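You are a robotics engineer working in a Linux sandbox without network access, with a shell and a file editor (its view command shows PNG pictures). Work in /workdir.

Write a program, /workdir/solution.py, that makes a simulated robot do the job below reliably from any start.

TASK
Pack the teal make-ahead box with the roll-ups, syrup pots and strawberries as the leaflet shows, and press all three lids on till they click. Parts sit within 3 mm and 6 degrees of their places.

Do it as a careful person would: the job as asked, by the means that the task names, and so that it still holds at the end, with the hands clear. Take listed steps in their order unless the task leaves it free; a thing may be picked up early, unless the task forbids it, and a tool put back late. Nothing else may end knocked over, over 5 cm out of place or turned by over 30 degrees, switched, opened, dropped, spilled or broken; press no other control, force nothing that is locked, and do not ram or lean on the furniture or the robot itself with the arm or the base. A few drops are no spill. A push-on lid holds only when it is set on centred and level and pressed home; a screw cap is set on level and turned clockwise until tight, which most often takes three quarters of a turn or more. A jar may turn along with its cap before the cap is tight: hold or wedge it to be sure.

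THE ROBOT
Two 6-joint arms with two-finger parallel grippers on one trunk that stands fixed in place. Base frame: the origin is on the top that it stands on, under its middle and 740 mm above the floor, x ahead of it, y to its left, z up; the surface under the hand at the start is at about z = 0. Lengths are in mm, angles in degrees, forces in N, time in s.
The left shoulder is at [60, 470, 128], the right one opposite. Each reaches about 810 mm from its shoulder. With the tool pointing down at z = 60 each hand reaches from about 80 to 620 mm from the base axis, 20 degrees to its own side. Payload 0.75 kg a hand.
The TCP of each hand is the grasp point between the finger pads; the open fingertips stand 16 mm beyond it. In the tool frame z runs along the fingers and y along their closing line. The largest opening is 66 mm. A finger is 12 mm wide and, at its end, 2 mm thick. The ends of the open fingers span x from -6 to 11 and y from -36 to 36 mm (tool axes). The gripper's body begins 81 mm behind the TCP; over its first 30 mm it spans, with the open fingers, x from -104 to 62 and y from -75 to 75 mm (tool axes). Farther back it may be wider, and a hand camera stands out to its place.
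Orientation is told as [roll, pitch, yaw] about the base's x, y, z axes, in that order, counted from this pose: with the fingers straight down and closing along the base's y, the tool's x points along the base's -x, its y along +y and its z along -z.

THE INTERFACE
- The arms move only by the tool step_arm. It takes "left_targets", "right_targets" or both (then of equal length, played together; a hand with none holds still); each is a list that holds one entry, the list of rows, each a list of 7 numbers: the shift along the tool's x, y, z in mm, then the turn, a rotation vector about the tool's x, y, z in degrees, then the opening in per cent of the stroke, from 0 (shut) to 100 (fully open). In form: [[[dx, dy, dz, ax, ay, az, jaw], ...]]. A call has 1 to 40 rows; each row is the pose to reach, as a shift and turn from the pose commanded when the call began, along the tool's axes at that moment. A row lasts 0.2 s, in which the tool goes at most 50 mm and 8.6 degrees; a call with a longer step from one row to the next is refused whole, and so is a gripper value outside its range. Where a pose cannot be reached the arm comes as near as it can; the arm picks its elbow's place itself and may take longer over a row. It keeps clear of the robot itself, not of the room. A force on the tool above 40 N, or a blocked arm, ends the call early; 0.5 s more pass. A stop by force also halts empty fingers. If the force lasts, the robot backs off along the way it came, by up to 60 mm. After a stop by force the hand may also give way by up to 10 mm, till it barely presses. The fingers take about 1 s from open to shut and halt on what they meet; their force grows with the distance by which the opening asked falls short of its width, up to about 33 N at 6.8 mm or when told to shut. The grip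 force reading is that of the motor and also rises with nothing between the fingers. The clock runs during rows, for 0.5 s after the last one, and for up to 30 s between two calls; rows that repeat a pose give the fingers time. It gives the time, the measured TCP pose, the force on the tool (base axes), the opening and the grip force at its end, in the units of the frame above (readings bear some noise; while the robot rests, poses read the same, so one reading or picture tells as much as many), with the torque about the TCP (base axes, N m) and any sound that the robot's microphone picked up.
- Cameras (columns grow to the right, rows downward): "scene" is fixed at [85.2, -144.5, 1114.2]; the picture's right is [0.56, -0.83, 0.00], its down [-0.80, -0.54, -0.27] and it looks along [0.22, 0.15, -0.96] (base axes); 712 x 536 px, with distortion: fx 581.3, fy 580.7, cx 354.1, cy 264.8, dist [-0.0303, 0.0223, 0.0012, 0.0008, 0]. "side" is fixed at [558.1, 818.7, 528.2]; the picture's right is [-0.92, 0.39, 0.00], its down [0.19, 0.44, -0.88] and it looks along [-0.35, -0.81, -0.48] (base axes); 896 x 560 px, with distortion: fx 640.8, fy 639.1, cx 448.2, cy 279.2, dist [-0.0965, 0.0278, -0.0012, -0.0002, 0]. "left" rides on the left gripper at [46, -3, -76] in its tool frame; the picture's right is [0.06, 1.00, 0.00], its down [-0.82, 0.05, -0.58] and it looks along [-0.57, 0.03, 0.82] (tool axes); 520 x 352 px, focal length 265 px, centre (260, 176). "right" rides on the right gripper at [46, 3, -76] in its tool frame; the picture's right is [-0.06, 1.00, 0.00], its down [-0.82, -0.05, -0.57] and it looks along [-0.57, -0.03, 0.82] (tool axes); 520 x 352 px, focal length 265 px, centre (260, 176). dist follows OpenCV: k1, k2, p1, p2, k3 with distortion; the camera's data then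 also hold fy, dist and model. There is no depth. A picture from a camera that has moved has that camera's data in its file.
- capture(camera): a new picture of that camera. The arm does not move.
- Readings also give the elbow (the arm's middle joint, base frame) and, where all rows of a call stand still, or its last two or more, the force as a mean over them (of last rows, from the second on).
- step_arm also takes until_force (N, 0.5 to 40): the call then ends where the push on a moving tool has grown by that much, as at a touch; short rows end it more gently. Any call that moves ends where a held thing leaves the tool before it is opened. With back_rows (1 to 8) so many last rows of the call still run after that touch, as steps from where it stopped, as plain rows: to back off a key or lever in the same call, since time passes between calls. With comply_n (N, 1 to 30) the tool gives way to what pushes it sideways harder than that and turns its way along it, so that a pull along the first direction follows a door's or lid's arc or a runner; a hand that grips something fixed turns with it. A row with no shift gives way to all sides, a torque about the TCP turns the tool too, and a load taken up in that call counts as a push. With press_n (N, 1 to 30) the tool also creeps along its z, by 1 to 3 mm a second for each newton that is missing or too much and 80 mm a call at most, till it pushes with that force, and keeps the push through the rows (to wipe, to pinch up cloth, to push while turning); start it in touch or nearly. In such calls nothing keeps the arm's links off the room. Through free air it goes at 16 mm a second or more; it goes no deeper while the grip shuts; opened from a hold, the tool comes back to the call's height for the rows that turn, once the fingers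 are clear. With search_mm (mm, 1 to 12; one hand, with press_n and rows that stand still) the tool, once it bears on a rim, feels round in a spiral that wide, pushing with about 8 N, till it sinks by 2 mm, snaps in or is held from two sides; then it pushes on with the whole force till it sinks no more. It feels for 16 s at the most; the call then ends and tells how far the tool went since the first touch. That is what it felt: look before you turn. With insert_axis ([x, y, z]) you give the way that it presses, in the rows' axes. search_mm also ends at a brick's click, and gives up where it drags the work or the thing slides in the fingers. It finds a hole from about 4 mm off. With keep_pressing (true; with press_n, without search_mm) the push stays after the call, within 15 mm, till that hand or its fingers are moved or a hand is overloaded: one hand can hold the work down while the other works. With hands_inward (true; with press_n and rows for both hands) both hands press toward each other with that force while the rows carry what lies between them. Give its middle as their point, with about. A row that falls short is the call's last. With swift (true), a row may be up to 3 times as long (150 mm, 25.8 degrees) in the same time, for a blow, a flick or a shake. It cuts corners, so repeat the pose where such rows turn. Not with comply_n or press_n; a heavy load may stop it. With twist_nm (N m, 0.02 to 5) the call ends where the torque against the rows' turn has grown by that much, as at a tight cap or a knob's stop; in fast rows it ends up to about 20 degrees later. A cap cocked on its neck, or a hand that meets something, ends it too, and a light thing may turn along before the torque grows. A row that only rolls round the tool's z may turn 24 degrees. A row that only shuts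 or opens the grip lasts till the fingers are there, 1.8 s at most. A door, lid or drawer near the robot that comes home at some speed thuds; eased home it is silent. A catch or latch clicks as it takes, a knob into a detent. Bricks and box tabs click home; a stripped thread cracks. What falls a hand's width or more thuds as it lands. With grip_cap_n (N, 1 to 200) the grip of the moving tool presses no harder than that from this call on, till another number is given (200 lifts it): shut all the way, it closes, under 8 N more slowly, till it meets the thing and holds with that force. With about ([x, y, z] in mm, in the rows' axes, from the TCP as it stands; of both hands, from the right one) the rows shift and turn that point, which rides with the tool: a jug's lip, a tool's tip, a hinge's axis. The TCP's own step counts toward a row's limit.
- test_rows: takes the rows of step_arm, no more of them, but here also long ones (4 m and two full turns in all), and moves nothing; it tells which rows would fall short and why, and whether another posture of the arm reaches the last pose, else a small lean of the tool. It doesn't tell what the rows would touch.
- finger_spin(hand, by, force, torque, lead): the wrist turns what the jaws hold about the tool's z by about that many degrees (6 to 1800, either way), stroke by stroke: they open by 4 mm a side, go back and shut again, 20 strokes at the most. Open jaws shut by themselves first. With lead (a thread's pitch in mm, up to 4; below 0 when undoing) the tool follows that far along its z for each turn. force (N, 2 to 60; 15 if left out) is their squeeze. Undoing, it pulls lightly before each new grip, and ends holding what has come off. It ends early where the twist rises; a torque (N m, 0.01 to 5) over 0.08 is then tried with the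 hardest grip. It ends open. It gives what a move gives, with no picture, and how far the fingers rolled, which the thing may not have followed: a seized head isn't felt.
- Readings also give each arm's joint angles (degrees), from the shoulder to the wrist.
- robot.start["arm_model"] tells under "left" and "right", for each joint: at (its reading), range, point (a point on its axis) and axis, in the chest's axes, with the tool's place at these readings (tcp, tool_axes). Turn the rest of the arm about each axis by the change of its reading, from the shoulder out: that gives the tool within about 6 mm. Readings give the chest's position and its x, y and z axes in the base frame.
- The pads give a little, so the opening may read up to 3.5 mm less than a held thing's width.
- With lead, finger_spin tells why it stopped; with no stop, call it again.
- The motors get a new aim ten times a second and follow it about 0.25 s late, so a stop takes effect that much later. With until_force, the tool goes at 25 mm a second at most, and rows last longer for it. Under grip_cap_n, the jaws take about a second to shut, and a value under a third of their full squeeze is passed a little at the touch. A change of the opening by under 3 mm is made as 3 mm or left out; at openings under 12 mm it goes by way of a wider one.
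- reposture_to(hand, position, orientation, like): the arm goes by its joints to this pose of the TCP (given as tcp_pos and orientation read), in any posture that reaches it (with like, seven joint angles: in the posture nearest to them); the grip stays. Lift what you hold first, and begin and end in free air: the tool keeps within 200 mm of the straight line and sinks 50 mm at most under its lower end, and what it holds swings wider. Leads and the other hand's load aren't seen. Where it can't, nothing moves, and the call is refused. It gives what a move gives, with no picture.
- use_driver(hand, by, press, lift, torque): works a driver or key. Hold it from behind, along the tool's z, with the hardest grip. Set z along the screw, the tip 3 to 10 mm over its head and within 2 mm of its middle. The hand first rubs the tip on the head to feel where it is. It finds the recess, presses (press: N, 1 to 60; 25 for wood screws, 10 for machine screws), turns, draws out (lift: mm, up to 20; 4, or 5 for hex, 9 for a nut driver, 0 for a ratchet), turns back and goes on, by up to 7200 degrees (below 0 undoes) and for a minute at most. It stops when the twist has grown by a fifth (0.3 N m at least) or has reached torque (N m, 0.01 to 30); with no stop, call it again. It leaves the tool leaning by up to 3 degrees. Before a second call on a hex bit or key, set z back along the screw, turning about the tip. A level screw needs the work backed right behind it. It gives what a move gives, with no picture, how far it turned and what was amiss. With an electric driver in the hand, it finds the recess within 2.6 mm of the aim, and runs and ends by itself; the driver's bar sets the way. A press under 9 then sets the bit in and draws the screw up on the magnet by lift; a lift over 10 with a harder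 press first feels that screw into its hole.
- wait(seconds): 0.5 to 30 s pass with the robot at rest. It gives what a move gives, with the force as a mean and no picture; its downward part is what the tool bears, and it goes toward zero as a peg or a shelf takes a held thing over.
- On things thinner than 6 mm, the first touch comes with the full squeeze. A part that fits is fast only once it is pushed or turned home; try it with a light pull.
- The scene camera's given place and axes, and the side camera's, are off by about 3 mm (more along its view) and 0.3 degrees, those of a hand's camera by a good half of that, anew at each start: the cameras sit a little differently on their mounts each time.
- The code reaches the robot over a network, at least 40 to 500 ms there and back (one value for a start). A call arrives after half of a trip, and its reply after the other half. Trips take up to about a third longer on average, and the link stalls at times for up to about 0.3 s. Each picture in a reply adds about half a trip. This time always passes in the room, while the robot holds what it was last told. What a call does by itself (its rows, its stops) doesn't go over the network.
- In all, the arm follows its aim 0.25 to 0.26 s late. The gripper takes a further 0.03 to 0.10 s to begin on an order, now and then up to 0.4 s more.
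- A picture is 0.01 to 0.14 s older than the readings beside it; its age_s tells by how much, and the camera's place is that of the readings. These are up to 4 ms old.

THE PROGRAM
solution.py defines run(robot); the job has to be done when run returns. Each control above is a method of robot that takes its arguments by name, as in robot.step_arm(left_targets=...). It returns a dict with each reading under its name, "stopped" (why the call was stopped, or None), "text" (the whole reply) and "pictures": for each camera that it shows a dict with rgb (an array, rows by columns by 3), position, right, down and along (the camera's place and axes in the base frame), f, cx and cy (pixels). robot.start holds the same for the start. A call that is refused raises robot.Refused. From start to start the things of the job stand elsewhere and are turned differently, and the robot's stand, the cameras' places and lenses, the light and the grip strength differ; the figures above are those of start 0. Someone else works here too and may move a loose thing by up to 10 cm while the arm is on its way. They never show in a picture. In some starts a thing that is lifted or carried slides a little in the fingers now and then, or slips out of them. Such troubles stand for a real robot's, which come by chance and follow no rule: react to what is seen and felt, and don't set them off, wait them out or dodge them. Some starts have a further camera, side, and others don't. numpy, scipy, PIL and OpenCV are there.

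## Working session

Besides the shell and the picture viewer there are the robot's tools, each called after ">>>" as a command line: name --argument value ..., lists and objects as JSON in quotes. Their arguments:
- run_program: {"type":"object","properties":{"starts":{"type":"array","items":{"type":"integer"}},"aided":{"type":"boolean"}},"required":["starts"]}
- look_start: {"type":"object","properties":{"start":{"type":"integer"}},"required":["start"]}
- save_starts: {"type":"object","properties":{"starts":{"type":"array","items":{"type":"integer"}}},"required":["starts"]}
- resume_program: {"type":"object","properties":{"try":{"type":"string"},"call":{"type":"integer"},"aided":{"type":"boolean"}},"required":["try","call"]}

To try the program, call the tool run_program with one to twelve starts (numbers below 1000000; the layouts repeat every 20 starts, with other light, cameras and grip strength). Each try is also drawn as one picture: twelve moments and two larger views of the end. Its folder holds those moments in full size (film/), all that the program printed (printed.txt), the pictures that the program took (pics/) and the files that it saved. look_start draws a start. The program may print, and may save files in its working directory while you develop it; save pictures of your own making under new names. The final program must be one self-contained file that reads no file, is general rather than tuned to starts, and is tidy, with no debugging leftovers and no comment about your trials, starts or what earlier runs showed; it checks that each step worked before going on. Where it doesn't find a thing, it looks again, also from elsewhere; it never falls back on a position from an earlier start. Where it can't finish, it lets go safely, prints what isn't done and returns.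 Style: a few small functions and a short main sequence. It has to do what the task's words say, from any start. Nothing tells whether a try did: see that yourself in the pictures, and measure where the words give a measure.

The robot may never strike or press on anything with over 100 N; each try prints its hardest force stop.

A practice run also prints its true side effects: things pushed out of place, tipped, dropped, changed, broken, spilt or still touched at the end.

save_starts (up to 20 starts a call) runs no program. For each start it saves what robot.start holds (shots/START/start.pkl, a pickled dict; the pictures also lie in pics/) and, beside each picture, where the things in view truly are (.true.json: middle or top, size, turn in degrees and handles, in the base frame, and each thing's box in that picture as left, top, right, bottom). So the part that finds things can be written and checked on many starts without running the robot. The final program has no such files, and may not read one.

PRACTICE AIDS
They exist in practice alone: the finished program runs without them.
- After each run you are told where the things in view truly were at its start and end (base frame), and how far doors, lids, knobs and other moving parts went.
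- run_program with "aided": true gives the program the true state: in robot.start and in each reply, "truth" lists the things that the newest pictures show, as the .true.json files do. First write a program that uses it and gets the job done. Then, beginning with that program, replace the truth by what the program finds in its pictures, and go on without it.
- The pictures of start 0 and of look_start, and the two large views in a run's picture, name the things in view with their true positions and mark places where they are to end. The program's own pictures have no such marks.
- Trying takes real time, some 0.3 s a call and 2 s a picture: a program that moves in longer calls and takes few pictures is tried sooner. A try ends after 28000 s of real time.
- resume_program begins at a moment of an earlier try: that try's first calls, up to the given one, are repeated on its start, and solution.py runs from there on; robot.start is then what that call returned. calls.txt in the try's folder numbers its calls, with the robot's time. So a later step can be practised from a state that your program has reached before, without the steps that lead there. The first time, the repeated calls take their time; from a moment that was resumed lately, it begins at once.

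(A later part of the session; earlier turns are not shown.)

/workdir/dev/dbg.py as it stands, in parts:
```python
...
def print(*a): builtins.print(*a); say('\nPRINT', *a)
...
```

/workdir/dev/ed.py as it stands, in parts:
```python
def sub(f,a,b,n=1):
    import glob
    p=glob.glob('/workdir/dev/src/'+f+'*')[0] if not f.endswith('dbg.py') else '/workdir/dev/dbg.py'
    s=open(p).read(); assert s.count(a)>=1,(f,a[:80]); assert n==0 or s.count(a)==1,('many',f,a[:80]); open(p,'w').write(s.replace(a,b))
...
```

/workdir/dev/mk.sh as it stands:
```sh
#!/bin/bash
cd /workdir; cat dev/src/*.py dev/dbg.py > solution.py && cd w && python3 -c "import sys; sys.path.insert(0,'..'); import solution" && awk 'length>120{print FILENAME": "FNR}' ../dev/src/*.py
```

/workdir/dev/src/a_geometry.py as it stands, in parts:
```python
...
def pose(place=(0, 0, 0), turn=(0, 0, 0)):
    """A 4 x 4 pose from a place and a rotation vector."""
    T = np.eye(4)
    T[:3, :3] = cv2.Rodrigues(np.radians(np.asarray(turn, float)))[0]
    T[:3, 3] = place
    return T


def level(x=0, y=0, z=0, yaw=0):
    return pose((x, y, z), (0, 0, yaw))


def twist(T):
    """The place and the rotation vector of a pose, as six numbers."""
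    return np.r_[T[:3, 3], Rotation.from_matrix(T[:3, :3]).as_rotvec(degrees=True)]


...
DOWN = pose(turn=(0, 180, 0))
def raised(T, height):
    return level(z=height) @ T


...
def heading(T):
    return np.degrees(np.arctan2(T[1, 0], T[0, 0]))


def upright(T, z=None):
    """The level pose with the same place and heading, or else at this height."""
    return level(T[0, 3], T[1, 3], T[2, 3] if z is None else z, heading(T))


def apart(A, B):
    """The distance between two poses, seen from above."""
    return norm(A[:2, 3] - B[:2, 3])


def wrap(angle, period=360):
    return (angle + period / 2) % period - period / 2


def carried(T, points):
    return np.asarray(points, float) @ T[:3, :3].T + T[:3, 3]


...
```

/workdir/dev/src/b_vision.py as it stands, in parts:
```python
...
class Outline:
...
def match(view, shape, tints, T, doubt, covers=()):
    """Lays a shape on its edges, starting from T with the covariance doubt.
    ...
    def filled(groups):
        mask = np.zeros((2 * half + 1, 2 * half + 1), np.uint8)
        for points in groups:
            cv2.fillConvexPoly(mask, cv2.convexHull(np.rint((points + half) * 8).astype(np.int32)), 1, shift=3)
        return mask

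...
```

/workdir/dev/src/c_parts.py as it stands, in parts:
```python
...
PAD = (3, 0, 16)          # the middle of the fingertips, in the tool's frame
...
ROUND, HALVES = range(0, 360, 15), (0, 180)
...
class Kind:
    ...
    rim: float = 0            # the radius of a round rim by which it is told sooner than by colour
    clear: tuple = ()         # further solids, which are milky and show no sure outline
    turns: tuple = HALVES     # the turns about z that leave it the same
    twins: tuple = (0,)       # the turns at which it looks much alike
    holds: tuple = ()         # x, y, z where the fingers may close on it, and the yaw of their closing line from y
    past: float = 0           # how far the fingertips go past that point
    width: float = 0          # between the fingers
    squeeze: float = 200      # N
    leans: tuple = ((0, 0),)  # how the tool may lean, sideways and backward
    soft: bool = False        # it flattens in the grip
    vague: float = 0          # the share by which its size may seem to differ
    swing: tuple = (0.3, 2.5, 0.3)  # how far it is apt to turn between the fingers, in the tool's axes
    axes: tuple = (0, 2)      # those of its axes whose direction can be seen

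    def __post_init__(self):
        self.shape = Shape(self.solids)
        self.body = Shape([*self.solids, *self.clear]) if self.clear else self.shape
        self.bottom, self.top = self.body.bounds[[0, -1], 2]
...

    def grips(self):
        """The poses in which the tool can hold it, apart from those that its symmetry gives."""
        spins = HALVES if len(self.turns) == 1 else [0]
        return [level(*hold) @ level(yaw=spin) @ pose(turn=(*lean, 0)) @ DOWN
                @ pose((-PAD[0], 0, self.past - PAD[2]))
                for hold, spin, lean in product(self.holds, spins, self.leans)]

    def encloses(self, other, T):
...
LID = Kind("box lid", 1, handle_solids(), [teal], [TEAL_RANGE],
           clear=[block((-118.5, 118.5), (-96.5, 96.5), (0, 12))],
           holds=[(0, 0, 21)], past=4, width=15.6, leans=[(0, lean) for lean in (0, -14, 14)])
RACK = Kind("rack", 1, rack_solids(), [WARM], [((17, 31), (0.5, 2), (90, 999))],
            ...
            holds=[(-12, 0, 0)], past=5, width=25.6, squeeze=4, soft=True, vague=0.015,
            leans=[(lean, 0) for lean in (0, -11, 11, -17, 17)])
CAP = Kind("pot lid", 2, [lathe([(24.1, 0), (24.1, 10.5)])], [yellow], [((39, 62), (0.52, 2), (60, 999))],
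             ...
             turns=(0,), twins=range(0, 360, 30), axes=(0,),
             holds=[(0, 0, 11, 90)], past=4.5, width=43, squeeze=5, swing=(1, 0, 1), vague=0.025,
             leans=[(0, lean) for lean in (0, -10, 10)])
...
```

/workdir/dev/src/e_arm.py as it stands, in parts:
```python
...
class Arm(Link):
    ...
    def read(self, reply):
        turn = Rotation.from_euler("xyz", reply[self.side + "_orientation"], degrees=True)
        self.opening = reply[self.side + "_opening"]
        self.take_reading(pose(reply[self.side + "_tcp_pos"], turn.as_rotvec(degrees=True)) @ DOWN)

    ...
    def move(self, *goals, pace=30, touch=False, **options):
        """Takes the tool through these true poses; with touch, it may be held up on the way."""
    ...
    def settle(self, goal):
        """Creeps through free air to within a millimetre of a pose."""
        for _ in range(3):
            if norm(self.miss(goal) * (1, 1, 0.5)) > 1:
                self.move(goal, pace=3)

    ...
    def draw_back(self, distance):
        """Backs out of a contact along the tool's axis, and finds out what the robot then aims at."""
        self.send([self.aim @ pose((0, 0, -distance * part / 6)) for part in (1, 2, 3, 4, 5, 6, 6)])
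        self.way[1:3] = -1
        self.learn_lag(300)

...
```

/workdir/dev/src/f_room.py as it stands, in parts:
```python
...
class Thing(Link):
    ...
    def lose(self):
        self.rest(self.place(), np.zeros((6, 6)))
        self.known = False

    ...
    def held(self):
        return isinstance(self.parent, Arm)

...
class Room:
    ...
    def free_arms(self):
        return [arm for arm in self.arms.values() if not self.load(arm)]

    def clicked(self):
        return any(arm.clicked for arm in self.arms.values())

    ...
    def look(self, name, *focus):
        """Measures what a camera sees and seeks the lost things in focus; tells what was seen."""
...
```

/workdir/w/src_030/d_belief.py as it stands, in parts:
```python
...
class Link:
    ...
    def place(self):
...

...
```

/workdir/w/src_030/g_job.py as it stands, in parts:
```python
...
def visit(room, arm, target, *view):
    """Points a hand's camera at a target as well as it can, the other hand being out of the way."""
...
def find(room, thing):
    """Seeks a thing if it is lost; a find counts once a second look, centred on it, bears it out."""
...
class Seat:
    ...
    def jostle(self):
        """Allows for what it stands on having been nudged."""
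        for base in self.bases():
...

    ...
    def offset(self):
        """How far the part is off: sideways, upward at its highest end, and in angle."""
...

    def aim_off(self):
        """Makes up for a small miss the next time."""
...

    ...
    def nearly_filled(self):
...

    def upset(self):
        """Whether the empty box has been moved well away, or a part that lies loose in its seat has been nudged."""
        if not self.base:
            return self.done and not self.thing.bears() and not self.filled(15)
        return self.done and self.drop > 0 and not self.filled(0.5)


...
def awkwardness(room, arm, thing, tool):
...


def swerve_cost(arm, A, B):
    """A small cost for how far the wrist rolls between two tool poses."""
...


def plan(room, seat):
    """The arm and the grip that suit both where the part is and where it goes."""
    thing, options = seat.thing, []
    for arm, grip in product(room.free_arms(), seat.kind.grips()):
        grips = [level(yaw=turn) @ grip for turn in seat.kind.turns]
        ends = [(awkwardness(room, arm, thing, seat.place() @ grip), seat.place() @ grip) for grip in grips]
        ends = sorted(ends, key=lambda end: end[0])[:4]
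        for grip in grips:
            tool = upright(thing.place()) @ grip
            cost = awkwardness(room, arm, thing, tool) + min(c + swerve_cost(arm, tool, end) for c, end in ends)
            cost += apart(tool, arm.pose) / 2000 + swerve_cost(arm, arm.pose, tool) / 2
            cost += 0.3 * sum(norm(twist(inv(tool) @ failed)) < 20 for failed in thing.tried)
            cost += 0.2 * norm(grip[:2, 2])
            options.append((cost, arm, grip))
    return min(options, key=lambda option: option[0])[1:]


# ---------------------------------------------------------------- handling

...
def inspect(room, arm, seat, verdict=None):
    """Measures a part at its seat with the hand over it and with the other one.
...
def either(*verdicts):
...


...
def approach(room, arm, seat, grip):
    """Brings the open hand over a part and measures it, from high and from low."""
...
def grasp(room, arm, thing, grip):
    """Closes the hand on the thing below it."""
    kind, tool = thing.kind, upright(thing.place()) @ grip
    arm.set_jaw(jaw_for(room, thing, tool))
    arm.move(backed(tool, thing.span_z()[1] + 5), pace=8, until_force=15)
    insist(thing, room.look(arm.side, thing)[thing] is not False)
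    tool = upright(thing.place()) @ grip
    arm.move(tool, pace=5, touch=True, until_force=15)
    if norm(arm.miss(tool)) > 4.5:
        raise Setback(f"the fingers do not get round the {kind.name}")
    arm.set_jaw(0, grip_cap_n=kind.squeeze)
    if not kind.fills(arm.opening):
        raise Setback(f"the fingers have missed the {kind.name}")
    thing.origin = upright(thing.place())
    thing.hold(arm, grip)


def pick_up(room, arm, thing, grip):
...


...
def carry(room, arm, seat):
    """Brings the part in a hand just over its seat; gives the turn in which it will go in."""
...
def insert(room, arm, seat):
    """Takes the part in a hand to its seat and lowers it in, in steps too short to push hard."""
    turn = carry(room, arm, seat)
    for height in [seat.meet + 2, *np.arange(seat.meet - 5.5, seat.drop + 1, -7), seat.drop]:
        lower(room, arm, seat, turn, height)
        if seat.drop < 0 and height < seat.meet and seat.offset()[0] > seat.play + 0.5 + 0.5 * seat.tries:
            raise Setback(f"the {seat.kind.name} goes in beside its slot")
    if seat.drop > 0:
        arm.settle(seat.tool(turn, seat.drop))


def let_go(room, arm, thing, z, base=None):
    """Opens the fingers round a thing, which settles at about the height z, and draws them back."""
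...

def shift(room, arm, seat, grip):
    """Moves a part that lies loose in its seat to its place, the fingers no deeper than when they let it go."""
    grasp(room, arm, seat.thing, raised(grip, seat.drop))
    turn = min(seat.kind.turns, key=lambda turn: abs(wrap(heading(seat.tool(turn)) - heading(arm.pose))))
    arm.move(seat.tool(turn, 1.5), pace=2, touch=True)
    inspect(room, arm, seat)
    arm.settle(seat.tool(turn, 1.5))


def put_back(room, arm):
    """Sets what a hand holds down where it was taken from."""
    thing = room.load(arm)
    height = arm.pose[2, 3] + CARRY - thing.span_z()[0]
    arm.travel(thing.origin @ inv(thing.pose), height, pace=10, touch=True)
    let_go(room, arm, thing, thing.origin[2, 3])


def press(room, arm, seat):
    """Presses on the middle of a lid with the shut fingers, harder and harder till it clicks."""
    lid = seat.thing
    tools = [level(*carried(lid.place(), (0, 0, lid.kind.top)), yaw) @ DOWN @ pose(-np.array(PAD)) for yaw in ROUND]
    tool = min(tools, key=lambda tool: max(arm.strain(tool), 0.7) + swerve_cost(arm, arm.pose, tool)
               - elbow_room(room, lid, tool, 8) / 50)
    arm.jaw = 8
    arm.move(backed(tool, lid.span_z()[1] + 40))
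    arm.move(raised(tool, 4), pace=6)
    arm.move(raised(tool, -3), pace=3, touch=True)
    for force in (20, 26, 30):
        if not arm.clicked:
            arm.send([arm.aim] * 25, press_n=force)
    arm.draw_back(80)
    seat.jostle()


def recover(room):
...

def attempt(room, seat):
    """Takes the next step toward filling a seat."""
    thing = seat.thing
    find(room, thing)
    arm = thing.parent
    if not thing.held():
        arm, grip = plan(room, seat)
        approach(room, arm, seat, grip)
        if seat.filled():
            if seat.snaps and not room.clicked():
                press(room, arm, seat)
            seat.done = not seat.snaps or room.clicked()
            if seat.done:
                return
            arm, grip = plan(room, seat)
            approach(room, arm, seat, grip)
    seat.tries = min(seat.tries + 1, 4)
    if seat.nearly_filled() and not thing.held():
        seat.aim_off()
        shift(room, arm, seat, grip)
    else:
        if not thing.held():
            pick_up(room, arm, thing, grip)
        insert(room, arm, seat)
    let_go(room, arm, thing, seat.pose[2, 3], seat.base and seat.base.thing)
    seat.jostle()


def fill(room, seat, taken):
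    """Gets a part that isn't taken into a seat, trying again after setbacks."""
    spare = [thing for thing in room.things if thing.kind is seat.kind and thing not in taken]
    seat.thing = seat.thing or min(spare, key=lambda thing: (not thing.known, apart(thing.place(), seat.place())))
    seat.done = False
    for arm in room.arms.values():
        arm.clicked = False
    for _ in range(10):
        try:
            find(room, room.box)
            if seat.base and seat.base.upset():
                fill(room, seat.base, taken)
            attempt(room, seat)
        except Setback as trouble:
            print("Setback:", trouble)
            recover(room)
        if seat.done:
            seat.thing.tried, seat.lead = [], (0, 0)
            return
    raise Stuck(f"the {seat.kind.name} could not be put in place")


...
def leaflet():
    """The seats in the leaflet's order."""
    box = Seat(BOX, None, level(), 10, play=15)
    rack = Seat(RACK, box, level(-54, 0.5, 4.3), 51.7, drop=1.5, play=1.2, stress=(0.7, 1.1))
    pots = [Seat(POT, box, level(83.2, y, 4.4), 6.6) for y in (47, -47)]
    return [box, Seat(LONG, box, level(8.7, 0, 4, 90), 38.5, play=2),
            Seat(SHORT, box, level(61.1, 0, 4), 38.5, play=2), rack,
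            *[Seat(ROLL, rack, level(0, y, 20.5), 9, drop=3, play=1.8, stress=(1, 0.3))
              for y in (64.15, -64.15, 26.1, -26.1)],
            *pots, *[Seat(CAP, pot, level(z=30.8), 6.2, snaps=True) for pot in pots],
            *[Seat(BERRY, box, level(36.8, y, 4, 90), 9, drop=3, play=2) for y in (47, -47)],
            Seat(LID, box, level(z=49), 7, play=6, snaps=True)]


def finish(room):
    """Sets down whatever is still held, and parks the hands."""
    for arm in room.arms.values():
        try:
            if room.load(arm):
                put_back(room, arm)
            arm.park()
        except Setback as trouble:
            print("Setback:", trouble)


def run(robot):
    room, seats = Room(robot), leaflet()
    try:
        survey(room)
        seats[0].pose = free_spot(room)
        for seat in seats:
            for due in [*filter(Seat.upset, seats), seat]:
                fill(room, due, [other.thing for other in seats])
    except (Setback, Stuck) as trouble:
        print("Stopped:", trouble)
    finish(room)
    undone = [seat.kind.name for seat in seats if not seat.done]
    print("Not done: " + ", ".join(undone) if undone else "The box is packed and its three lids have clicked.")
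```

```bash
cd /workdir && cat > dev/settle2.py <<'EOF'
import sys,glob,re,numpy as np
np.set_printoptions(precision=2,suppress=True,linewidth=200)
S={}
for pat in sys.argv[1:]:
  for f in sorted(glob.glob(f'/workdir/runs/{pat}*/trace.txt')):
    L=open(f).read().split('\n')
    for i,l in enumerate(L):
        m=re.match(r'-- let_go (rack|roll-up|strawberry)',l)
        if not m: continue
        j=i-1; seq=[]
        while L[j].startswith('  #'): seq.insert(0,L[j]); j-=1
        while not L[j].startswith('  #'): j-=1
        seq.insert(0,L[j])
        ms=[np.array(re.search(r'miss \[(.*?)\]',s)[1].split(),float) for s in seq if 'miss' in s]
        S.setdefault(m[1],[]).append(ms)
for k,v in S.items():
    print(k,len(v),'n moves',np.bincount([len(x) for x in v]))
    for n in range(4):
        a=np.array([x[n] for x in v if len(x)>n])
        if len(a): print('   move',n,len(a),'mean',a.mean(0),'sd',a.std(0),'median xy',np.median(np.hypot(a[:,0],a[:,1])).round(2))
    a=np.array([x[-1] for x in v]); print('   last xy pct',np.percentile(np.hypot(a[:,0],a[:,1]),(50,80,95,100)))
    for x in v:
        if len(x)>3: print('     ',*x)
EOF
python3 dev/settle2.py 028 029 030
```

```text
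rack 52 n moves [ 0  9 24 13  6]
   move 0 52 mean [ 0.26  0.29 -0.31] sd [1.09 0.82 0.62] median xy 0.81
   move 1 43 mean [ 0.03  0.07 -0.29] sd [0.85 0.78 0.61] median xy 0.82
   move 2 19 mean [ 0.1  -0.05 -0.09] sd [0.78 0.58 0.69] median xy 0.78
   move 3 6 mean [ 0.2   0.02 -0.1 ] sd [0.71 0.67 0.36] median xy 0.83
   last xy pct [0.58 0.78 0.98 1.61]
      [ 1.7  1.6 -0.4] [ 1.5  0.5 -0.3] [ 1.1  0.4 -0.3] [-0.2 -1.  -0.4]
      [-1.8  1.9 -0.6] [-1.3  0.7 -0.1] [-1.3  0.8 -0.3] [-0.6  1.  -0.2]
      [ 1.9  1.2 -0.3] [ 1.9 -0.  -0.2] [ 1.7  0.1 -0.1] [1.6 0.2 0. ]
      [ 2.1  0.8 -0.7] [ 2.2  0.  -0.5] [ 1.5  0.3 -0.6] [-0.2  0.6 -0.5]
      [ 0.3 -1.3 -0.4] [-0.1  1.1  0.2] [-0.2  1.2  0.6] [ 0.5 -0.2  0.6]
      [ 0.5  0.4 -1.1] [-1.   2.4 -0.9] [ 0.9 -1.2  2.2] [ 0.1 -0.5 -0.1]
roll-up 120 n moves [ 0 39 55 14 12]
   move 0 120 mean [ 0.16  0.04 -0.09] sd [0.62 0.59 0.61] median xy 0.7
   move 1 81 mean [ 0.05  0.06 -0.55] sd [0.55 0.63 0.58] median xy 0.67
   move 2 26 mean [0.11 0.03 0.05] sd [0.66 0.8  0.75] median xy 0.92
   move 3 12 mean [0.12 0.01 0.42] sd [0.53 0.75 0.73] median xy 0.78
   last xy pct [0.52 0.83 1.3  1.44]
      [ 0.1  0.1 -1.4] [ 0.2  0.9 -0.9] [0.5 0.9 0.1] [ 0.9 -0.4  1.1]
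      [0.2 0.2 0.5] [ 0.6  1.  -0.2] [ 0.8  0.9 -0.9] [-0.3 -0.1  1.2]
      [ 0.9  1.4 -1.1] [ 0.3  1.8 -0.4] [-1.4  0.3 -0.3] [-0.4 -0.2  1.2]
      [ 0.5 -0.2 -1. ] [ 0.3 -0.8 -1. ] [-0.4 -0.9  1.1] [ 0.4 -0.   0.6]
      [-0.3  1.   0.7] [-0.2  1.3 -1.3] [ 0.6 -1.5  1. ] [ 0.8  0.9 -0.7]
      [-0.3 -0.3  0.3] [-0.1 -1.  -1.6] [-1.4  1.7 -0.6] [-0.6  0.5  1. ]
      [ 0.6  0.1 -0.4] [ 0.6  0.6 -1.3] [ 0.6 -1.  -1.1] [-0.2  0.4  1.4]
      [-1.7  0.2  0.3] [ 0.6 -0.9  0.3] [ 0.3  1.5 -1.1] [ 0.2  1.4 -0.7]
      [0.1 0.1 0.1] [ 1.6 -1.1  0.7] [-0.5  1.3 -1.4] [-0.6 -0.5 -0.2]
      [-0.2  1.  -0.4] [-0.2  1.4 -0.7] [ 0.6 -1.1  0.2] [ 0.7 -1.2  0.3]
      [ 0.2  0.1 -1.5] [ 0.1 -1.3 -1.5] [ 0.7 -0.8 -0.1] [ 0.6 -1.2  0.1]
      [-0.2  0.   0.1] [ 1.2  0.5 -0.2] [1.3 0.1 0.7] [ 0.   0.5 -0.2]
strawberry 52 n moves [ 0 18 21  3 10]
   move 0 52 mean [0.05 0.18 0.02] sd [0.59 0.62 0.84] median xy 0.69
   move 1 34 mean [ 0.06 -0.01 -0.69] sd [0.78 0.49 0.88] median xy 0.69
   move 2 13 mean [ 0.1  -0.25 -0.54] sd [1.   0.77 0.7 ] median xy 1.17
   move 3 10 mean [ 0.42 -0.16  0.36] sd [0.6  0.58 1.22] median xy 0.81
   last xy pct [0.62 0.8  1.14 1.62]
      [-0.  -0.5  0.6] [-1.1 -0.7 -1.3] [-1.5 -0.8 -1.1] [-0.4 -0.1 -1. ]
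      [ 1.1  1.  -1.6] [ 0.9  0.3 -1.4] [ 1.1  0.2 -0.9] [ 0.8 -0.1 -0.6]
      [-0.4  0.2  0.2] [-1.5  0.2 -1.7] [-1.6 -0.2 -1.2] [-0.2 -0.6  0.8]
      [-0.5  0.3  0.7] [-1.  -0.6 -0.4] [-0.4 -1.1 -0.1] [-0.6  0.6 -1.6]
      [ 1.1  0.3 -0.6] [ 1.  -0.3 -0.8] [ 1.  -0.1 -0.7] [0.8 0.1 0.8]
      [1.2 2.2 0.2] [ 0.9 -0.2  0.9] [ 1.4 -0.9  0.4] [1.4 0.2 0.4]
      [-0.3 -1.2  0.7] [ 1.   0.2 -1.8] [ 0.7  0.8 -1.1] [0.4 0.5 0.3]
      [-1.1 -0.1 -2.2] [-1.2 -0.3 -2.4] [ 0.5 -1.3  0.6] [ 0.6 -0.5  0.8]
      [ 0.   0.9 -0.9] [ 0.8 -1.3  0. ] [ 0.8  1.6 -1.5] [ 0.8 -0.2  0.6]
      [-0.4 -0.7 -0.2] [-1.3 -0.5 -1.3] [-1.4  0.1 -1.2] [ 0.6 -1.5  3.1]
```

```bash
cd /workdir && for r in 028_start41 028_start46 028_start50 028_start51 028_start53 029_start41 029_start50 029_start53 030_start66; do echo $r; grep "^CHECK rack" runs/$r/trace.txt | grep -v "tries 0" | sed 's/offset.*tries/tries/; s/CHECK rack//' | awk '!s[$0]++' | cut -c1-130; done; grep -n -- "-- shift rack" runs/028_start53/trace.txt
```

```text
028_start41
 True tries 1 rel [-0.   1.3  0.7  0.  -0.2  0. ] TRUE in box (-54.0 1.8 4.0 | -180.0 tilt 0.0) 0
 False tries 1 rel [-0.1  1.9  0.7 -0.2 -0.  -0.2] TRUE in box (-53.9 2.8 4.0 | -180.0 tilt 0.0) 0
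 False tries 1 rel [-0.3  3.3  0.8 -0.2 -0.1 -0.1] TRUE in box (-53.9 2.8 4.0 | -180.0 tilt 0.0) 0
 True tries 2 rel [-0.1  1.   0.9 -0.1 -0.2 -0. ] TRUE in box (-54.1 0.8 4.0 | -180.0 tilt 0.0) 0
 False tries 2 rel [ 0.1  2.8  1.  -0.2 -0.  -0.2] TRUE in box (-53.9 2.8 4.0 | -180.0 tilt 0.0) 0
 False tries 2 rel [-0.3  3.1  1.1 -0.2 -0.1 -0.1] TRUE in box (-53.9 2.8 4.0 | -180.0 tilt 0.0) 0
 True tries 3 rel [-0.1  1.1  1.1 -0.2 -0.1 -0.1] TRUE in box (-54.1 -0.2 4.0 | -180.0 tilt 0.0) 0
028_start46
 False tries 1 rel [  -1.9   -0.7    0.5    0.1   -0.5 -180. ] TRUE in box (-56.0 -1.0 4.0 | 0.0 tilt 0.0) 0
 False tries 2 rel [ -2.2  -0.2   0.4  -0.1   0.5 179.9] TRUE in box (-56.0 -0.0 4.0 | -1.0 tilt 0.0) 0
 False tries 3 rel [ -2.    0.6   0.4  -0.1   0.5 179.9] TRUE in box (-56.0 1.0 4.0 | 0.0 tilt 0.0) 0
 True tries 4 rel [ -1.1  -0.5   0.4  -0.1   0.5 179.9] TRUE in box (-55.0 -0.0 4.0 | 0.0 tilt 0.0) 0
 False tries 4 rel [ -1.5   3.    0.6  -0.3   0.6 179.7] TRUE in box (-55.0 3.0 4.0 | -1.0 tilt 0.0) 0
 False tries 4 rel [ -1.5   3.    0.6  -0.3   0.6 179.6] TRUE in box (-55.0 3.0 4.0 | -1.0 tilt 0.0) 0
 True tries 4 rel [ -0.6   0.3   0.3  -0.3   0.9 179.9] TRUE in box (-54.0 -0.1 4.0 | 0.0 tilt 0.0) 0
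028_start50
 False tries 1 rel [ -2.5   0.6   0.6  -0.3  -0.1 179.9] TRUE in box (-56.0 0.0 4.0 | 0.0 tilt 0.0) 0
 False tries 2 rel [  -1.1    1.8    0.7    0.3    0.1 -179.8] TRUE in box (-55.0 1.0 4.0 | 0.0 tilt 0.0) 0
 True tries 3 rel [  -0.8    0.5    0.7    0.4   -0.2 -179.9] TRUE in box (-54.0 0.0 4.0 | 0.0 tilt 0.0) 0
 False tries 3 rel [ -0.9   2.4   0.6  -0.5   0.3 179.9] TRUE in box (-54.0 2.0 4.0 | 0.0 tilt 0.0) 0
 False tries 3 rel [ -1.    2.5   0.7  -0.5   0.3 179.9] TRUE in box (-54.0 2.0 4.0 | 0.0 tilt 0.0) 0
 True tries 4 rel [ -0.3   0.    0.8  -0.3   0.4 179.6] TRUE in box (-53.0 -1.0 4.0 | 0.0 tilt 0.0) 0
028_start51
 False tries 1 rel [ -2.    0.1   0.7   0.2   0.  179.5] TRUE in box (-56.0 0.0 4.0 | -1.0 tilt 0.0) 0
 True tries 2 rel [ -0.3   0.6   0.9   0.2  -0.1 180. ] TRUE in box (-54.0 0.0 4.0 | 0.0 tilt 0.0) 0
 False tries 2 rel [ -0.8   2.8   0.7   0.1   0.  179.9] TRUE in box (-55.0 2.0 4.0 | 0.0 tilt 0.0) 0
 False tries 2 rel [ -0.9   2.9   0.7   0.1   0.  179.8] TRUE in box (-55.0 2.0 4.0 | 0.0 tilt 0.0) 0
 True tries 3 rel [ -1.2   0.1   0.9   0.2  -0.1 179.6] TRUE in box (-55.0 0.0 4.0 | 0.0 tilt 0.0) 0
028_start53
 False tries 1 rel [ -0.9  -1.5   0.3  -0.4  -0.1 179.8] TRUE in box (-54.0 -2.0 4.0 | 0.0 tilt 0.0) 0
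 False tries 2 rel [  0.6  -1.5   0.3   0.   -0.1 179.8] TRUE in box (-53.0 -2.0 4.0 | 0.0 tilt 0.0) 0
 False tries 3 rel [  0.7  -2.4   0.3  -0.   -0.1 179.7] TRUE in box (-53.0 -3.0 4.0 | 0.0 tilt 0.0) 0
 True tries 4 rel [   0.3   -1.7    0.2    0.     0.1 -179.9] TRUE in box (-53.0 -2.0 4.0 | 0.0 tilt 0.0) 0
029_start41
 True tries 1 rel [  -0.8    0.9    0.2    0.2   -0.2 -180. ] TRUE in box (-55.0 1.0 4.0 | 0.0 tilt 0.0) 0
 False tries 1 rel [ -1.3   1.7   0.5  -0.    0.3 179.8] TRUE in box (-55.0 1.0 4.0 | 0.0 tilt 0.0) 0
 False tries 1 rel [ -1.4   1.4   0.6  -0.    0.4 179.8] TRUE in box (-55.0 1.0 4.0 | 0.0 tilt 0.0) 0
 True tries 2 rel [  0.3  -0.4   0.3   0.2   0.9 179.7] TRUE in box (-53.0 -1.0 4.0 | 0.0 tilt 0.0) 0
029_start50
 True tries 1 rel [  -1.9   -0.1    0.7    0.3    0.1 -180. ] TRUE in box (-55.0 0.0 4.0 | 0.0 tilt 0.0) 0
 False tries 1 rel [  -2.3   -2.5    0.5    0.2   -0.1 -179.6] TRUE in box (-55.0 -2.0 4.0 | 0.0 tilt 0.0) 0
 False tries 1 rel [  -1.9   -1.9    0.7    0.2   -0.2 -179.6] TRUE in box (-55.0 -2.0 4.0 | 0.0 tilt 0.0) 0
 True tries 2 rel [ -0.1   0.3   0.8  -0.    0.3 179.9] TRUE in box (-53.0 0.0 4.0 | 0.0 tilt 0.0) 0
029_start53
 False tries 1 rel [ -0.4  -1.6   0.2  -0.3  -0.1 179.7] TRUE in box (-55.0 -2.0 4.0 | 0.0 tilt 0.0) 0
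 True tries 2 rel [  1.   -0.3   0.3   0.2  -0.1 179.7] TRUE in box (-53.0 0.0 4.0 | 0.0 tilt 0.0) 0
030_start66
 True tries 1 rel [  -1.3    0.8    0.7   -0.5   -0.4 -180. ] TRUE in box (-55.0 1.0 4.0 | 0.0 tilt 0.0) 0
 False tries 1 rel [ -2.1   1.2   0.9   0.1   0.6 179.9] TRUE in box (-55.0 1.0 4.0 | 0.0 tilt 0.0) 0
 False tries 1 rel [ -2.1   1.2   1.    0.1   0.5 179.9] TRUE in box (-55.0 1.0 4.0 | 0.0 tilt 0.0) 0
 True tries 2 rel [   1.8    0.2    0.9   -0.7   -0.3 -179.7] TRUE in box (-53.0 0.0 4.0 | 0.0 tilt 0.0) 0
204:-- shift rack left
225:-- shift rack left
247:-- shift rack left
```

```bash
cd /workdir && sed -n 192,268p runs/028_start53/trace.txt | sed -E 's/; (tray|roll-up|syrup pot|strawberry|pot lid|box lid|long divider|short divider)[^;]*//g' | cut -c1-210
```

```text
LOOK 59 #160 right 0.6s: box <0.78/0.73/1 0.79/0.74/0> ERR(-3.5 -2.9 -0.0|-0.1); rack <0.68/0.58/2 0.78/0.65/0> ERR(-3.1 -3.1 -0.2|-0.0) OFF [1.7 1.9 0.2]
  #161 t=290 l (191.1 58.6 39.4 | 89.8 tilt 0.6) o3.2 F[0.7, -0.5, 0.9] g29.0    miss [-0.4  0.5 -1.4]
-- let_go rack box left
  #162 t=291 l (191.1 58.7 39.4 | 89.8 tilt 0.6) o19.3 F[-0.2, -0.3, 0.2] g0.1   
  #163 t=294 l (191.0 57.8 96.2 | 89.7 tilt 0.5) o19.3 F[0.0, -1.4, -1.3] g0.0    miss [ 0.1 -0.3  0.2]
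-- approach rack left
  #164 t=295 l (189.1 93.3 146.0 | 89.6 tilt 0.2) o66.1 F[0.2, -3.0, -0.3] g0.1    miss [-2.3 -1.5  0.7]
LOOK 60 #165 left 0.6s: box <0.87/0.84/3 0.87/0.85/1> ERR(-4.0 -3.6 -0.0|-0.1); rack <0.91/0.87/2 0.91/0.87/1> ERR(-3.4 -2.7 0.2|-0.2)
  #166 t=298 l (191.7 61.2 97.3 | 89.8 tilt 0.2) o66.1 F[-0.5, 2.5, -0.1] g0.1    miss [2.1 1.9 1.3]
LOOK 61 #167 left 0.5s: box <0.93/0.84/3 0.92/0.85/2> ERR(-3.9 -3.4 -0.0|-0.1); rack <0.97/0.93/1 0.97/0.93/0> ERR(-3.3 -2.6 0.3|-0.3)
LOOK 62 #168 right 0.5s: box <0.86/0.75/2 0.86/0.75/2> ERR(-3.9 -3.2 -0.0|-0.1); rack ERR(-3.4 -2.3 0.6|-0.3)
CHECK rack False offset [1.79 0.59 0.29] tries 1 rel [ -0.9  -1.5   0.3  -0.4  -0.1 179.8] TRUE in box (-54.0 -2.0 4.0 | 0.0 tilt 0.0) 0
-- shift rack left
-- grasp rack left
  #169 t=302 l (191.7 59.6 97.6 | 89.8 tilt 0.3) o19.4 F[-0.9, 2.2, -0.2] g0.0   
  #170 t=304 l (190.8 60.4 65.6 | 89.8 tilt 0.1) o19.4 F[-0.4, 0.4, 1.4] g0.0 {'until_force': 15}   miss [ 1.2  0.7 -0.1]
LOOK 63 #171 left 0.3s: box ERR(-3.9 -3.2 -0.0|-0.1); rack <0.96/0.93/0 0.96/0.93/0> ERR(-3.4 -2.4 0.5|-0.2)
  #172 t=307 l (189.5 59.6 40.9 | 89.8 tilt 0.2) o19.4 F[0.8, -0.1, 0.7] g0.0 {'until_force': 15}   miss [-0.1  0.  -1.1]
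  #173 t=308 l (189.7 59.8 40.5 | 89.8 tilt 0.3) o3.2 F[0.2, 0.4, 4.6] g28.7 {'grip_cap_n': 200}  
  #174 t=310 l (190.6 57.9 41.0 | 89.8 tilt 0.6) o3.2 F[-0.4, 1.5, -0.4] g29.1    miss [-0.6 -0.9 -0.7]
LOOK 64 #175 left 0.2s: box ?? <->; rack <0.97/0.94/1 0.97/0.94/0> ERR(-3.4 -3.0 1.0|-0.1)
LOOK 65 #176 right 0.6s: box <0.79/0.73/0 0.79/0.73/0> ERR(-3.9 -3.2 -0.0|-0.1); rack <0.73/0.61/1 0.76/0.64/0> ERR(-3.5 -2.8 1.2|-0.1)
  #177 t=313 l (190.8 58.0 41.0 | 89.7 tilt 0.5) o3.2 F[0.3, -3.6, -1.6] g28.9    miss [-0.3 -0.6 -1.1]
-- let_go rack box left
  #178 t=314 l (189.7 58.8 42.0 | 89.7 tilt 0.6) o19.3 F[1.1, -2.9, -1.1] g0.0   
  #179 t=317 l (189.4 58.3 96.6 | 89.6 tilt 0.6) o19.3 F[-0.5, 0.1, -1.4] g0.1    miss [-0.8 -0.3  0.6]
-- approach rack left
  #180 t=318 l (188.1 93.2 145.9 | 89.6 tilt 0.1) o65.7 F[0.5, -2.6, -0.3] g0.0    miss [-1.5 -0.9  0.6]
LOOK 66 #181 left 0.6s: box <0.89/0.84/1 0.87/0.83/0> ERR(-4.3 -3.6 -0.0|-0.1); rack <0.95/0.86/1 0.95/0.87/0> ERR(-3.8 -3.1 0.2|-0.2)
  #182 t=321 l (191.9 57.3 95.6 | 90.2 tilt 0.0) o65.7 F[-0.3, 3.2, 0.3] g0.0    miss [ 2.8 -0.6 -0.4]
LOOK 67 #183 left 0.5s: box <0.92/0.83/3 0.91/0.85/3> ERR(-4.2 -3.3 -0.0|-0.1); rack <0.96/0.92/1 0.96/0.92/0> ERR(-3.7 -3.0 0.3|-0.2)
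LOOK 68 #184 right 0.5s: box <0.86/0.74/2 0.90/0.74/0> ERR(-4.3 -3.2 -0.0|-0.1); rack ERR(-3.7 -2.8 0.6|-0.2)
CHECK rack False offset [1.62 0.41 0.16] tries 2 rel [  0.6  -1.5   0.3   0.   -0.1 179.8] TRUE in box (-53.0 -2.0 4.0 | 0.0 tilt 0.0) 0
-- shift rack left
-- grasp rack left
  #185 t=325 l (192.0 55.9 95.2 | 90.2 tilt 0.1) o19.1 F[-0.4, 3.3, -1.2] g0.1   
  #186 t=327 l (189.2 59.1 65.0 | 90.0 tilt 0.1) o19.1 F[0.3, 0.6, 0.3] g0.0 {'until_force': 15}   miss [-0.1  1.  -0.5]
LOOK 69 #187 left 0.4s: box ERR(-4.3 -3.2 -0.0|-0.1); rack <0.96/0.92/1 0.96/0.93/0> ERR(-3.7 -2.8 0.5|-0.2)
  #188 t=330 l (189.1 58.2 41.8 | 89.6 tilt 0.1) o19.1 F[0.2, -0.7, 0.5] g0.2 {'until_force': 15}   miss [-0.2 -0.  -0.2]
  #189 t=331 l (189.2 58.3 41.0 | 89.6 tilt 0.2) o3.2 F[0.3, -0.2, 3.8] g29.2 {'grip_cap_n': 200}  
  #190 t=332 l (189.3 58.6 41.1 | 89.7 tilt 0.3) o3.2 F[0.0, -0.4, -1.7] g28.7    miss [-1.5 -0.3 -1.2]
LOOK 70 #191 left 0.2s: box ?? <->; rack <0.97/0.95/1 0.97/0.94/1> ERR(-4.0 -2.2 0.8|-0.2)
LOOK 71 #192 right 0.6s: box <0.77/0.72/0 0.76/0.73/0> ERR(-4.3 -3.1 -0.0|-0.1); rack <0.78/0.64/1 0.80/0.65/1> ERR(-3.9 -2.1 1.0|-0.2)
  #193 t=336 l (189.8 58.3 42.8 | 89.8 tilt 0.3) o3.2 F[-1.1, 2.6, -0.5] g29.0    miss [-1.  -0.4  0.4]
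  #194 t=337 l (190.0 58.1 42.7 | 89.7 tilt 0.5) o3.2 F[-1.1, 0.9, 0.2] g29.1    miss [-0.8 -0.5  0.3]
-- let_go rack box left
  #195 t=338 l (190.1 58.1 42.6 | 89.7 tilt 0.5) o19.3 F[-0.6, 0.4, -0.3] g0.0   
  #196 t=341 l (189.5 58.2 95.9 | 89.6 tilt 0.5) o19.3 F[0.3, -0.7, -1.2] g0.0    miss [-1.   0.2 -0.1]
-- approach rack left
  #197 t=342 l (188.9 92.9 143.9 | 89.5 tilt 0.2) o65.9 F[0.7, -3.7, 0.5] g0.0    miss [-1.2 -0.4 -1.4]
LOOK 72 #198 left 0.6s: box <0.88/0.84/1 0.88/0.84/0> ERR(-4.5 -3.5 -0.0|-0.1); rack <0.93/0.87/2 0.93/0.87/0> d[-0.3  1.6 -0.  -0.   0.1 -0.1] ERR(-3.8 -3.3 0.3|-0.3)
  #199 t=345 l (189.3 58.5 94.6 | 89.7 tilt 0.3) o65.9 F[-0.7, 2.8, 0.3] g0.0    miss [ 1.1  0.8 -1.4]
LOOK 73 #200 left 0.5s: box <0.92/0.81/1 0.92/0.85/2> ERR(-4.5 -3.2 -0.0|-0.1); rack <0.99/0.94/0 0.99/0.94/0> ERR(-3.8 -3.1 0.4|-0.3)
LOOK 74 #201 right 0.6s: box <0.84/0.74/2 0.84/0.74/2> ERR(-4.4 -3.1 -0.0|-0.1); rack ERR(-3.7 -2.8 0.6|-0.3)
CHECK rack False offset [2.49 0.4  0.27] tries 3 rel [  0.7  -2.4   0.3  -0.   -0.1 179.7] TRUE in box (-53.0 -3.0 4.0 | 0.0 tilt 0.0) 0
-- shift rack left
-- grasp rack left
  #202 t=348 l (189.6 57.3 94.7 | 89.7 tilt 0.3) o19.4 F[-0.6, 2.0, -0.1] g0.0   
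  #203 t=351 l (189.4 58.8 66.0 | 89.7 tilt 0.1) o19.4 F[-0.5, 0.6, 0.0] g0.0 {'until_force': 15}   miss [1.1 0.6 0.4]
LOOK 75 #204 left 0.3s: box ERR(-4.3 -3.1 -0.0|-0.1); rack <0.93/0.91/1 0.92/0.91/0> ERR(-3.6 -2.9 0.5|-0.3)
  #205 t=354 l (188.5 58.1 42.4 | 89.8 tilt 0.2) o19.4 F[0.0, -0.8, 1.2] g0.0 {'until_force': 15}   miss [ 0.1 -0.1  0.3]
  #206 t=355 l (189.2 58.5 42.2 | 89.8 tilt 0.3) o3.2 F[0.0, 0.8, 3.8] g29.0 {'grip_cap_n': 200}  
  #207 t=356 l (189.6 60.7 42.7 | 89.8 tilt 0.8) o3.2 F[-1.3, 0.6, -1.0] g28.5    miss [-1.1  1.5 -0.7]
LOOK 76 #208 left 0.2s: box ?? <->; rack <0.99/0.95/2 0.98/0.95/1> ERR(-3.5 -2.0 0.4|-0.3)
LOOK 77 #209 right 0.6s: box <0.80/0.74/0 0.80/0.75/0> ERR(-3.4 -3.1 -0.0|-0.1); rack <0.75/0.62/2 0.77/0.64/1> ERR(-4.5 -2.9 0.6|-0.3)
  #210 t=359 l (190.2 58.8 43.6 | 90.2 tilt 0.7) o3.2 F[-1.2, 3.2, 0.0] g29.2    miss [-0.5  0.1  0.2]
-- let_go rack box left
  #211 t=361 l (190.8 57.5 44.7 | 90.2 tilt 0.6) o19.3 F[-1.1, 3.3, -0.3] g0.1   
  #212 t=363 l (190.5 56.2 97.7 | 90.2 tilt 0.4) o19.3 F[-0.1, -0.1, -2.0] g0.0    miss [-0.7 -1.   1.7]
-- approach rack left
  #213 t=365 l (190.6 93.5 146.9 | 90.1 tilt 0.2) o66.1 F[1.0, -3.6, 0.4] g0.0    miss [-0.1  0.7  1.6]
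LOOK 78 #214 left 0.6s: box <0.87/0.83/1 0.87/0.83/1> ERR(-3.8 -3.3 -0.0|-0.0); rack <0.95/0.86/3 0.95/0.86/0> d[ 0.7  1.7 -0.1 -0.   0.1  0. ] ERR(-3.4 -2.7 0.2|0.1)
  #215 t=368 l (189.7 59.5 97.4 | 90.2 tilt 0.1) o66.1 F[-0.6, 2.3, 0.1] g0.0    miss [1.  1.2 1.4]
LOOK 79 #216 left 0.5s: box <0.92/0.83/2 0.92/0.86/1> ERR(-3.6 -3.1 0.0|-0.0); rack <0.95/0.92/1 0.95/0.92/0> ERR(-3.3 -2.5 0.3|0.1)
LOOK 80 #217 right 0.5s: box <0.85/0.76/1 0.85/0.76/1> ERR(-3.6 -3.0 0.0|-0.0); rack ERR(-3.3 -2.4 0.5|0.1)
CHECK rack True offset [1.77 0.31 0.15] tries 4 rel [   0.3   -1.7    0.2    0.     0.1 -179.9] TRUE in box (-53.0 -2.0 4.0 | 0.0 tilt 0.0) 0
-- fill roll-up
```

```bash
cd /workdir && rm -rf w/src_031 && cp -r dev/src w/src_030b && python3 - <<'EOF'
import sys; sys.path.insert(0,'/workdir/dev'); from ed import *
sub('c','''    leans: tuple = ((0, 0),)  # how the tool may lean, sideways and backward
''','''    leans: tuple = ((0, 0, 0),)  # how the tool may lean sideways and backward, and twist
    slants: tuple = ()        # further leans, good only for fishing it out of a corner
''')
sub('c','''    def grips(self):
        """The poses in which the tool can hold it, apart from those that its symmetry gives."""
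        spins = HALVES if len(self.turns) == 1 else [0]
        return [level(*hold) @ level(yaw=spin) @ pose(turn=(*lean, 0)) @ DOWN
                @ pose((-PAD[0], 0, self.past - PAD[2]))
                for hold, spin, lean in product(self.holds, spins, self.leans)]
''','''    def grips(self, leans):
        """The poses in which the tool can hold it, apart from those that its symmetry gives."""
        spins = HALVES if len(self.turns) == 1 else [0]
        return [level(*hold) @ level(yaw=spin) @ pose(turn=lean) @ DOWN @ pose((-PAD[0], 0, self.past - PAD[2]))
                for hold, spin, lean in product(self.holds, spins, leans)]
''')
import re
f='/workdir/dev/src/c_parts.py'; s=open(f).read()
s=s.replace('[(0, lean) for lean','[(0, lean, 0) for lean').replace('[(lean, 0) for lean','[(lean, 0, 0) for lean')
s=s.replace('holds=[(0, 0, 11, 90)]','holds=[(0, 0, 12.2, 90)]')
s=s.replace('leans=[(0, lean, 0) for lean in (0, -10, 10)])','leans=[(0, lean, 0) for lean in (0, -10, 10)], slants=list(product((0, -12, 12), (0, -12, 12), (0, -20, 20))))')
open(f,'w').write(s)
EOF
grep -n "grips(" dev/src/*.py dev/dbg.py; grep -n -A4 '^BERRY' dev/src/c_parts.py; cat dev/ed.py
```

```text
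dev/src/c_parts.py:160:    def grips(self, leans):
dev/src/g_job.py:191:    for arm, grip in product(room.free_arms(), seat.kind.grips()):
194:BERRY = Kind("strawberry", 2, berry_solids(), [RED], [((-15, 12), (0.5, 2), (30, 999))],
195-             turns=(0,), twins=range(0, 360, 30), axes=(0,),
196-             holds=[(0, 0, 12.2, 90)], past=4.5, width=43, squeeze=5, swing=(1, 0, 1), vague=0.025,
197-             leans=[(0, lean, 0) for lean in (0, -10, 10)], slants=list(product((0, -12, 12), (0, -12, 12), (0, -20, 20))))
198-POT = Kind("syrup pot", 2, pot_solids(), [contrast([0], [1], 5), bright],
def sub(f,a,b,n=1):
    import glob
    p=glob.glob('/workdir/dev/src/'+f+'*')[0] if not f.endswith('dbg.py') else '/workdir/dev/dbg.py'
    s=open(p).read(); assert s.count(a)>=1,(f,a[:80]); assert n==0 or s.count(a)==1,('many',f,a[:80]); open(p,'w').write(s.replace(a,b))
def cut(f,a,b,new):
    """replace from the text a up to (not including) the text b"""
    import glob
    p=glob.glob('/workdir/dev/src/'+f+'*')[0]; s=open(p).read(); i=s.index(a); j=s.index(b,i) if b else len(s); open(p,'w').write(s[:i]+new+s[j:])
```

```bash
cd /workdir && python3 - <<'EOF'
import sys; sys.path.insert(0,'/workdir/dev'); from ed import *
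sub('c','''             leans=[(0, lean, 0) for lean in (0, -10, 10)], slants=list(product((0, -12, 12), (0, -12, 12), (0, -20, 20))))''',
'''             leans=[(0, lean, 0) for lean in (0, -10, 10)],
             slants=list(product((0, -12, 12), (0, -12, 12), (0, -20, 20))))''')
cut('g','def plan(room, seat):','# ---------------------------------------------------------------- handling','''def options(room, thing, goal, leans):
    """The cost of each arm and grip for taking a part from where it is to a goal."""
    for arm, grip in product(room.free_arms(), thing.kind.grips(leans)):
        grips = [level(yaw=turn) @ grip for turn in thing.kind.turns]
        ends = [(awkwardness(room, arm, thing, goal @ grip), goal @ grip) for grip in grips]
        ends = sorted(ends, key=lambda end: end[0])[:4]
        for grip in grips:
            tool = upright(thing.place()) @ grip
            cost = awkwardness(room, arm, thing, tool) + min(c + swerve_cost(arm, tool, end) for c, end in ends)
            cost += apart(tool, arm.pose) / 2000 + swerve_cost(arm, arm.pose, tool) / 2
            cost += 0.3 * sum(norm(twist(inv(tool) @ failed)) < 20 for failed in thing.tried)
            yield cost + 0.2 * norm(grip[:2, 2]), arm, grip


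def plan(room, seat):
    """The best arm and grip, and whether they take the part to its seat or only out of a corner of the box."""
    thing = seat.thing
    plans = [(*option, True) for option in options(room, thing, seat.place(), seat.kind.leans)]
    if thing.parent and thing.origin is not None and seat.offset()[0] > 4:
        plans += [(cost + 2, *way, False) for cost, *way in options(room, thing, thing.origin, seat.kind.slants)]
    return min(plans, key=lambda option: option[0])[1:]


''')
sub('g','''    thing.origin = upright(thing.place())
    thing.hold''','''    if thing.origin is None or not thing.parent:
        thing.origin = upright(thing.place())
    thing.hold''')
sub('g','''    turn = carry(room, arm, seat)
''','''    seat.tries = min(seat.tries + 1, 4)
    turn = carry(room, arm, seat)
''')
sub('g','''        arm.settle(seat.tool(turn, seat.drop))
''','''        arm.settle(seat.tool(turn, seat.drop))
    leave(room, arm, seat)
''')
cut('g','def shift(room, arm, seat, grip):','def put_back','''def leave(room, arm, seat):
    let_go(room, arm, seat.thing, seat.pose[2, 3], seat.base and seat.base.thing)
    seat.jostle()


def shift(room, arm, seat, grip):
    """Moves a part that lies loose in its seat to its place, the fingers no deeper than when they let it go."""
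    if seat.lead is not None:
        seat.aim_off()
    seat.tries = min(seat.tries + 1, 4)
    grasp(room, arm, seat.thing, raised(grip, seat.drop))
    turn = min(seat.kind.turns, key=lambda turn: abs(wrap(heading(seat.tool(turn)) - heading(arm.pose))))
    arm.move(raised(arm.pose, 3.5), seat.tool(turn, 3.5), pace=2, touch=True)
    seat.jostle()
    inspect(room, arm, seat)
    arm.settle(seat.tool(turn, 2.5))
    leave(room, arm, seat)


''')
sub('g','''    if seat.lead is not None:
        seat.aim_off()
''','''    if seat.tries > 1:
        seat.aim_off()
''')
sub('g','''    arm.draw_back(80)
    seat.jostle()
''','''    arm.draw_back(80)
    seat.jostle()
    return arm.clicked
''')
cut('g','def attempt(room, seat):','def fill(','''def attempt(room, seat):
    """Takes the next step toward filling a seat."""
    thing = seat.thing
    find(room, thing)
    if thing.held():
        return insert(room, thing.parent, seat)
    arm, grip, direct = plan(room, seat)
    approach(room, arm, seat, grip)
    if seat.filled():
        seat.done = not seat.snaps or room.clicked() or press(room, arm, seat)
        if seat.done:
            return
        arm, grip, direct = plan(room, seat)
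        approach(room, arm, seat, grip)
    if direct and seat.nearly_filled():
        return shift(room, arm, seat, grip)
    pick_up(room, arm, thing, grip)
    return insert(room, arm, seat) if direct else put_back(room, arm)


''')
sub('g','''        return self.done and self.drop > 0 and not self.filled(0.5)
''','''        return self.done and self.drop > 0 and not (self.thing.known and self.filled(0.5))
''')
sub('g','''drop=1.5, play=1.2, stress=(0.7, 1.1))''','''drop=2.5, play=1, stress=(0.7, 1.1))''')
sub('g','''drop=3, play=1.8, stress=(1, 0.3))''','''drop=3, play=1.4, stress=(1, 0.3))''')
sub('g','''level(36.8, y, 4, 90), 9, drop=3, play=2)''','''level(36.6, y, 4, 90), 9, drop=3.2, play=1.6)''')
sub('g','''def finish(room):''','''def review(room, seats):
    """Measures the parts that lie loose in the box once more, with each hand from above."""
    loose, verdicts = [seat.thing for seat in seats if seat.drop > 0], []
    for arm in room.arms.values():
        visit(room, arm, carried(room.box.place(), (0, 0, 30)), 0, 20, 240)
        verdicts.append(room.look(arm.side, room.box, *loose))
    for thing in loose:
        if either(*[seen[thing] for seen in verdicts]) is False:
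            thing.lose()


def finish(room):''')
sub('g','''        for seat in seats:
            for due''','''        for seat in seats:
            if seat.kind is LID:
                review(room, seats)
            for due''')
sub('g','''    """Sets what a hand holds down where it was taken from."""''','''    """Sets what a hand holds down where it lay outside the box."""''')
EOF
grep -n "def lose" -A4 dev/src/f_room.py; dev/mk.sh
```

```text
26:    def lose(self):
27-        self.rest(self.place(), np.zeros((6, 6)))
28-        self.known = False
29-
30-    def span_z(self):
```

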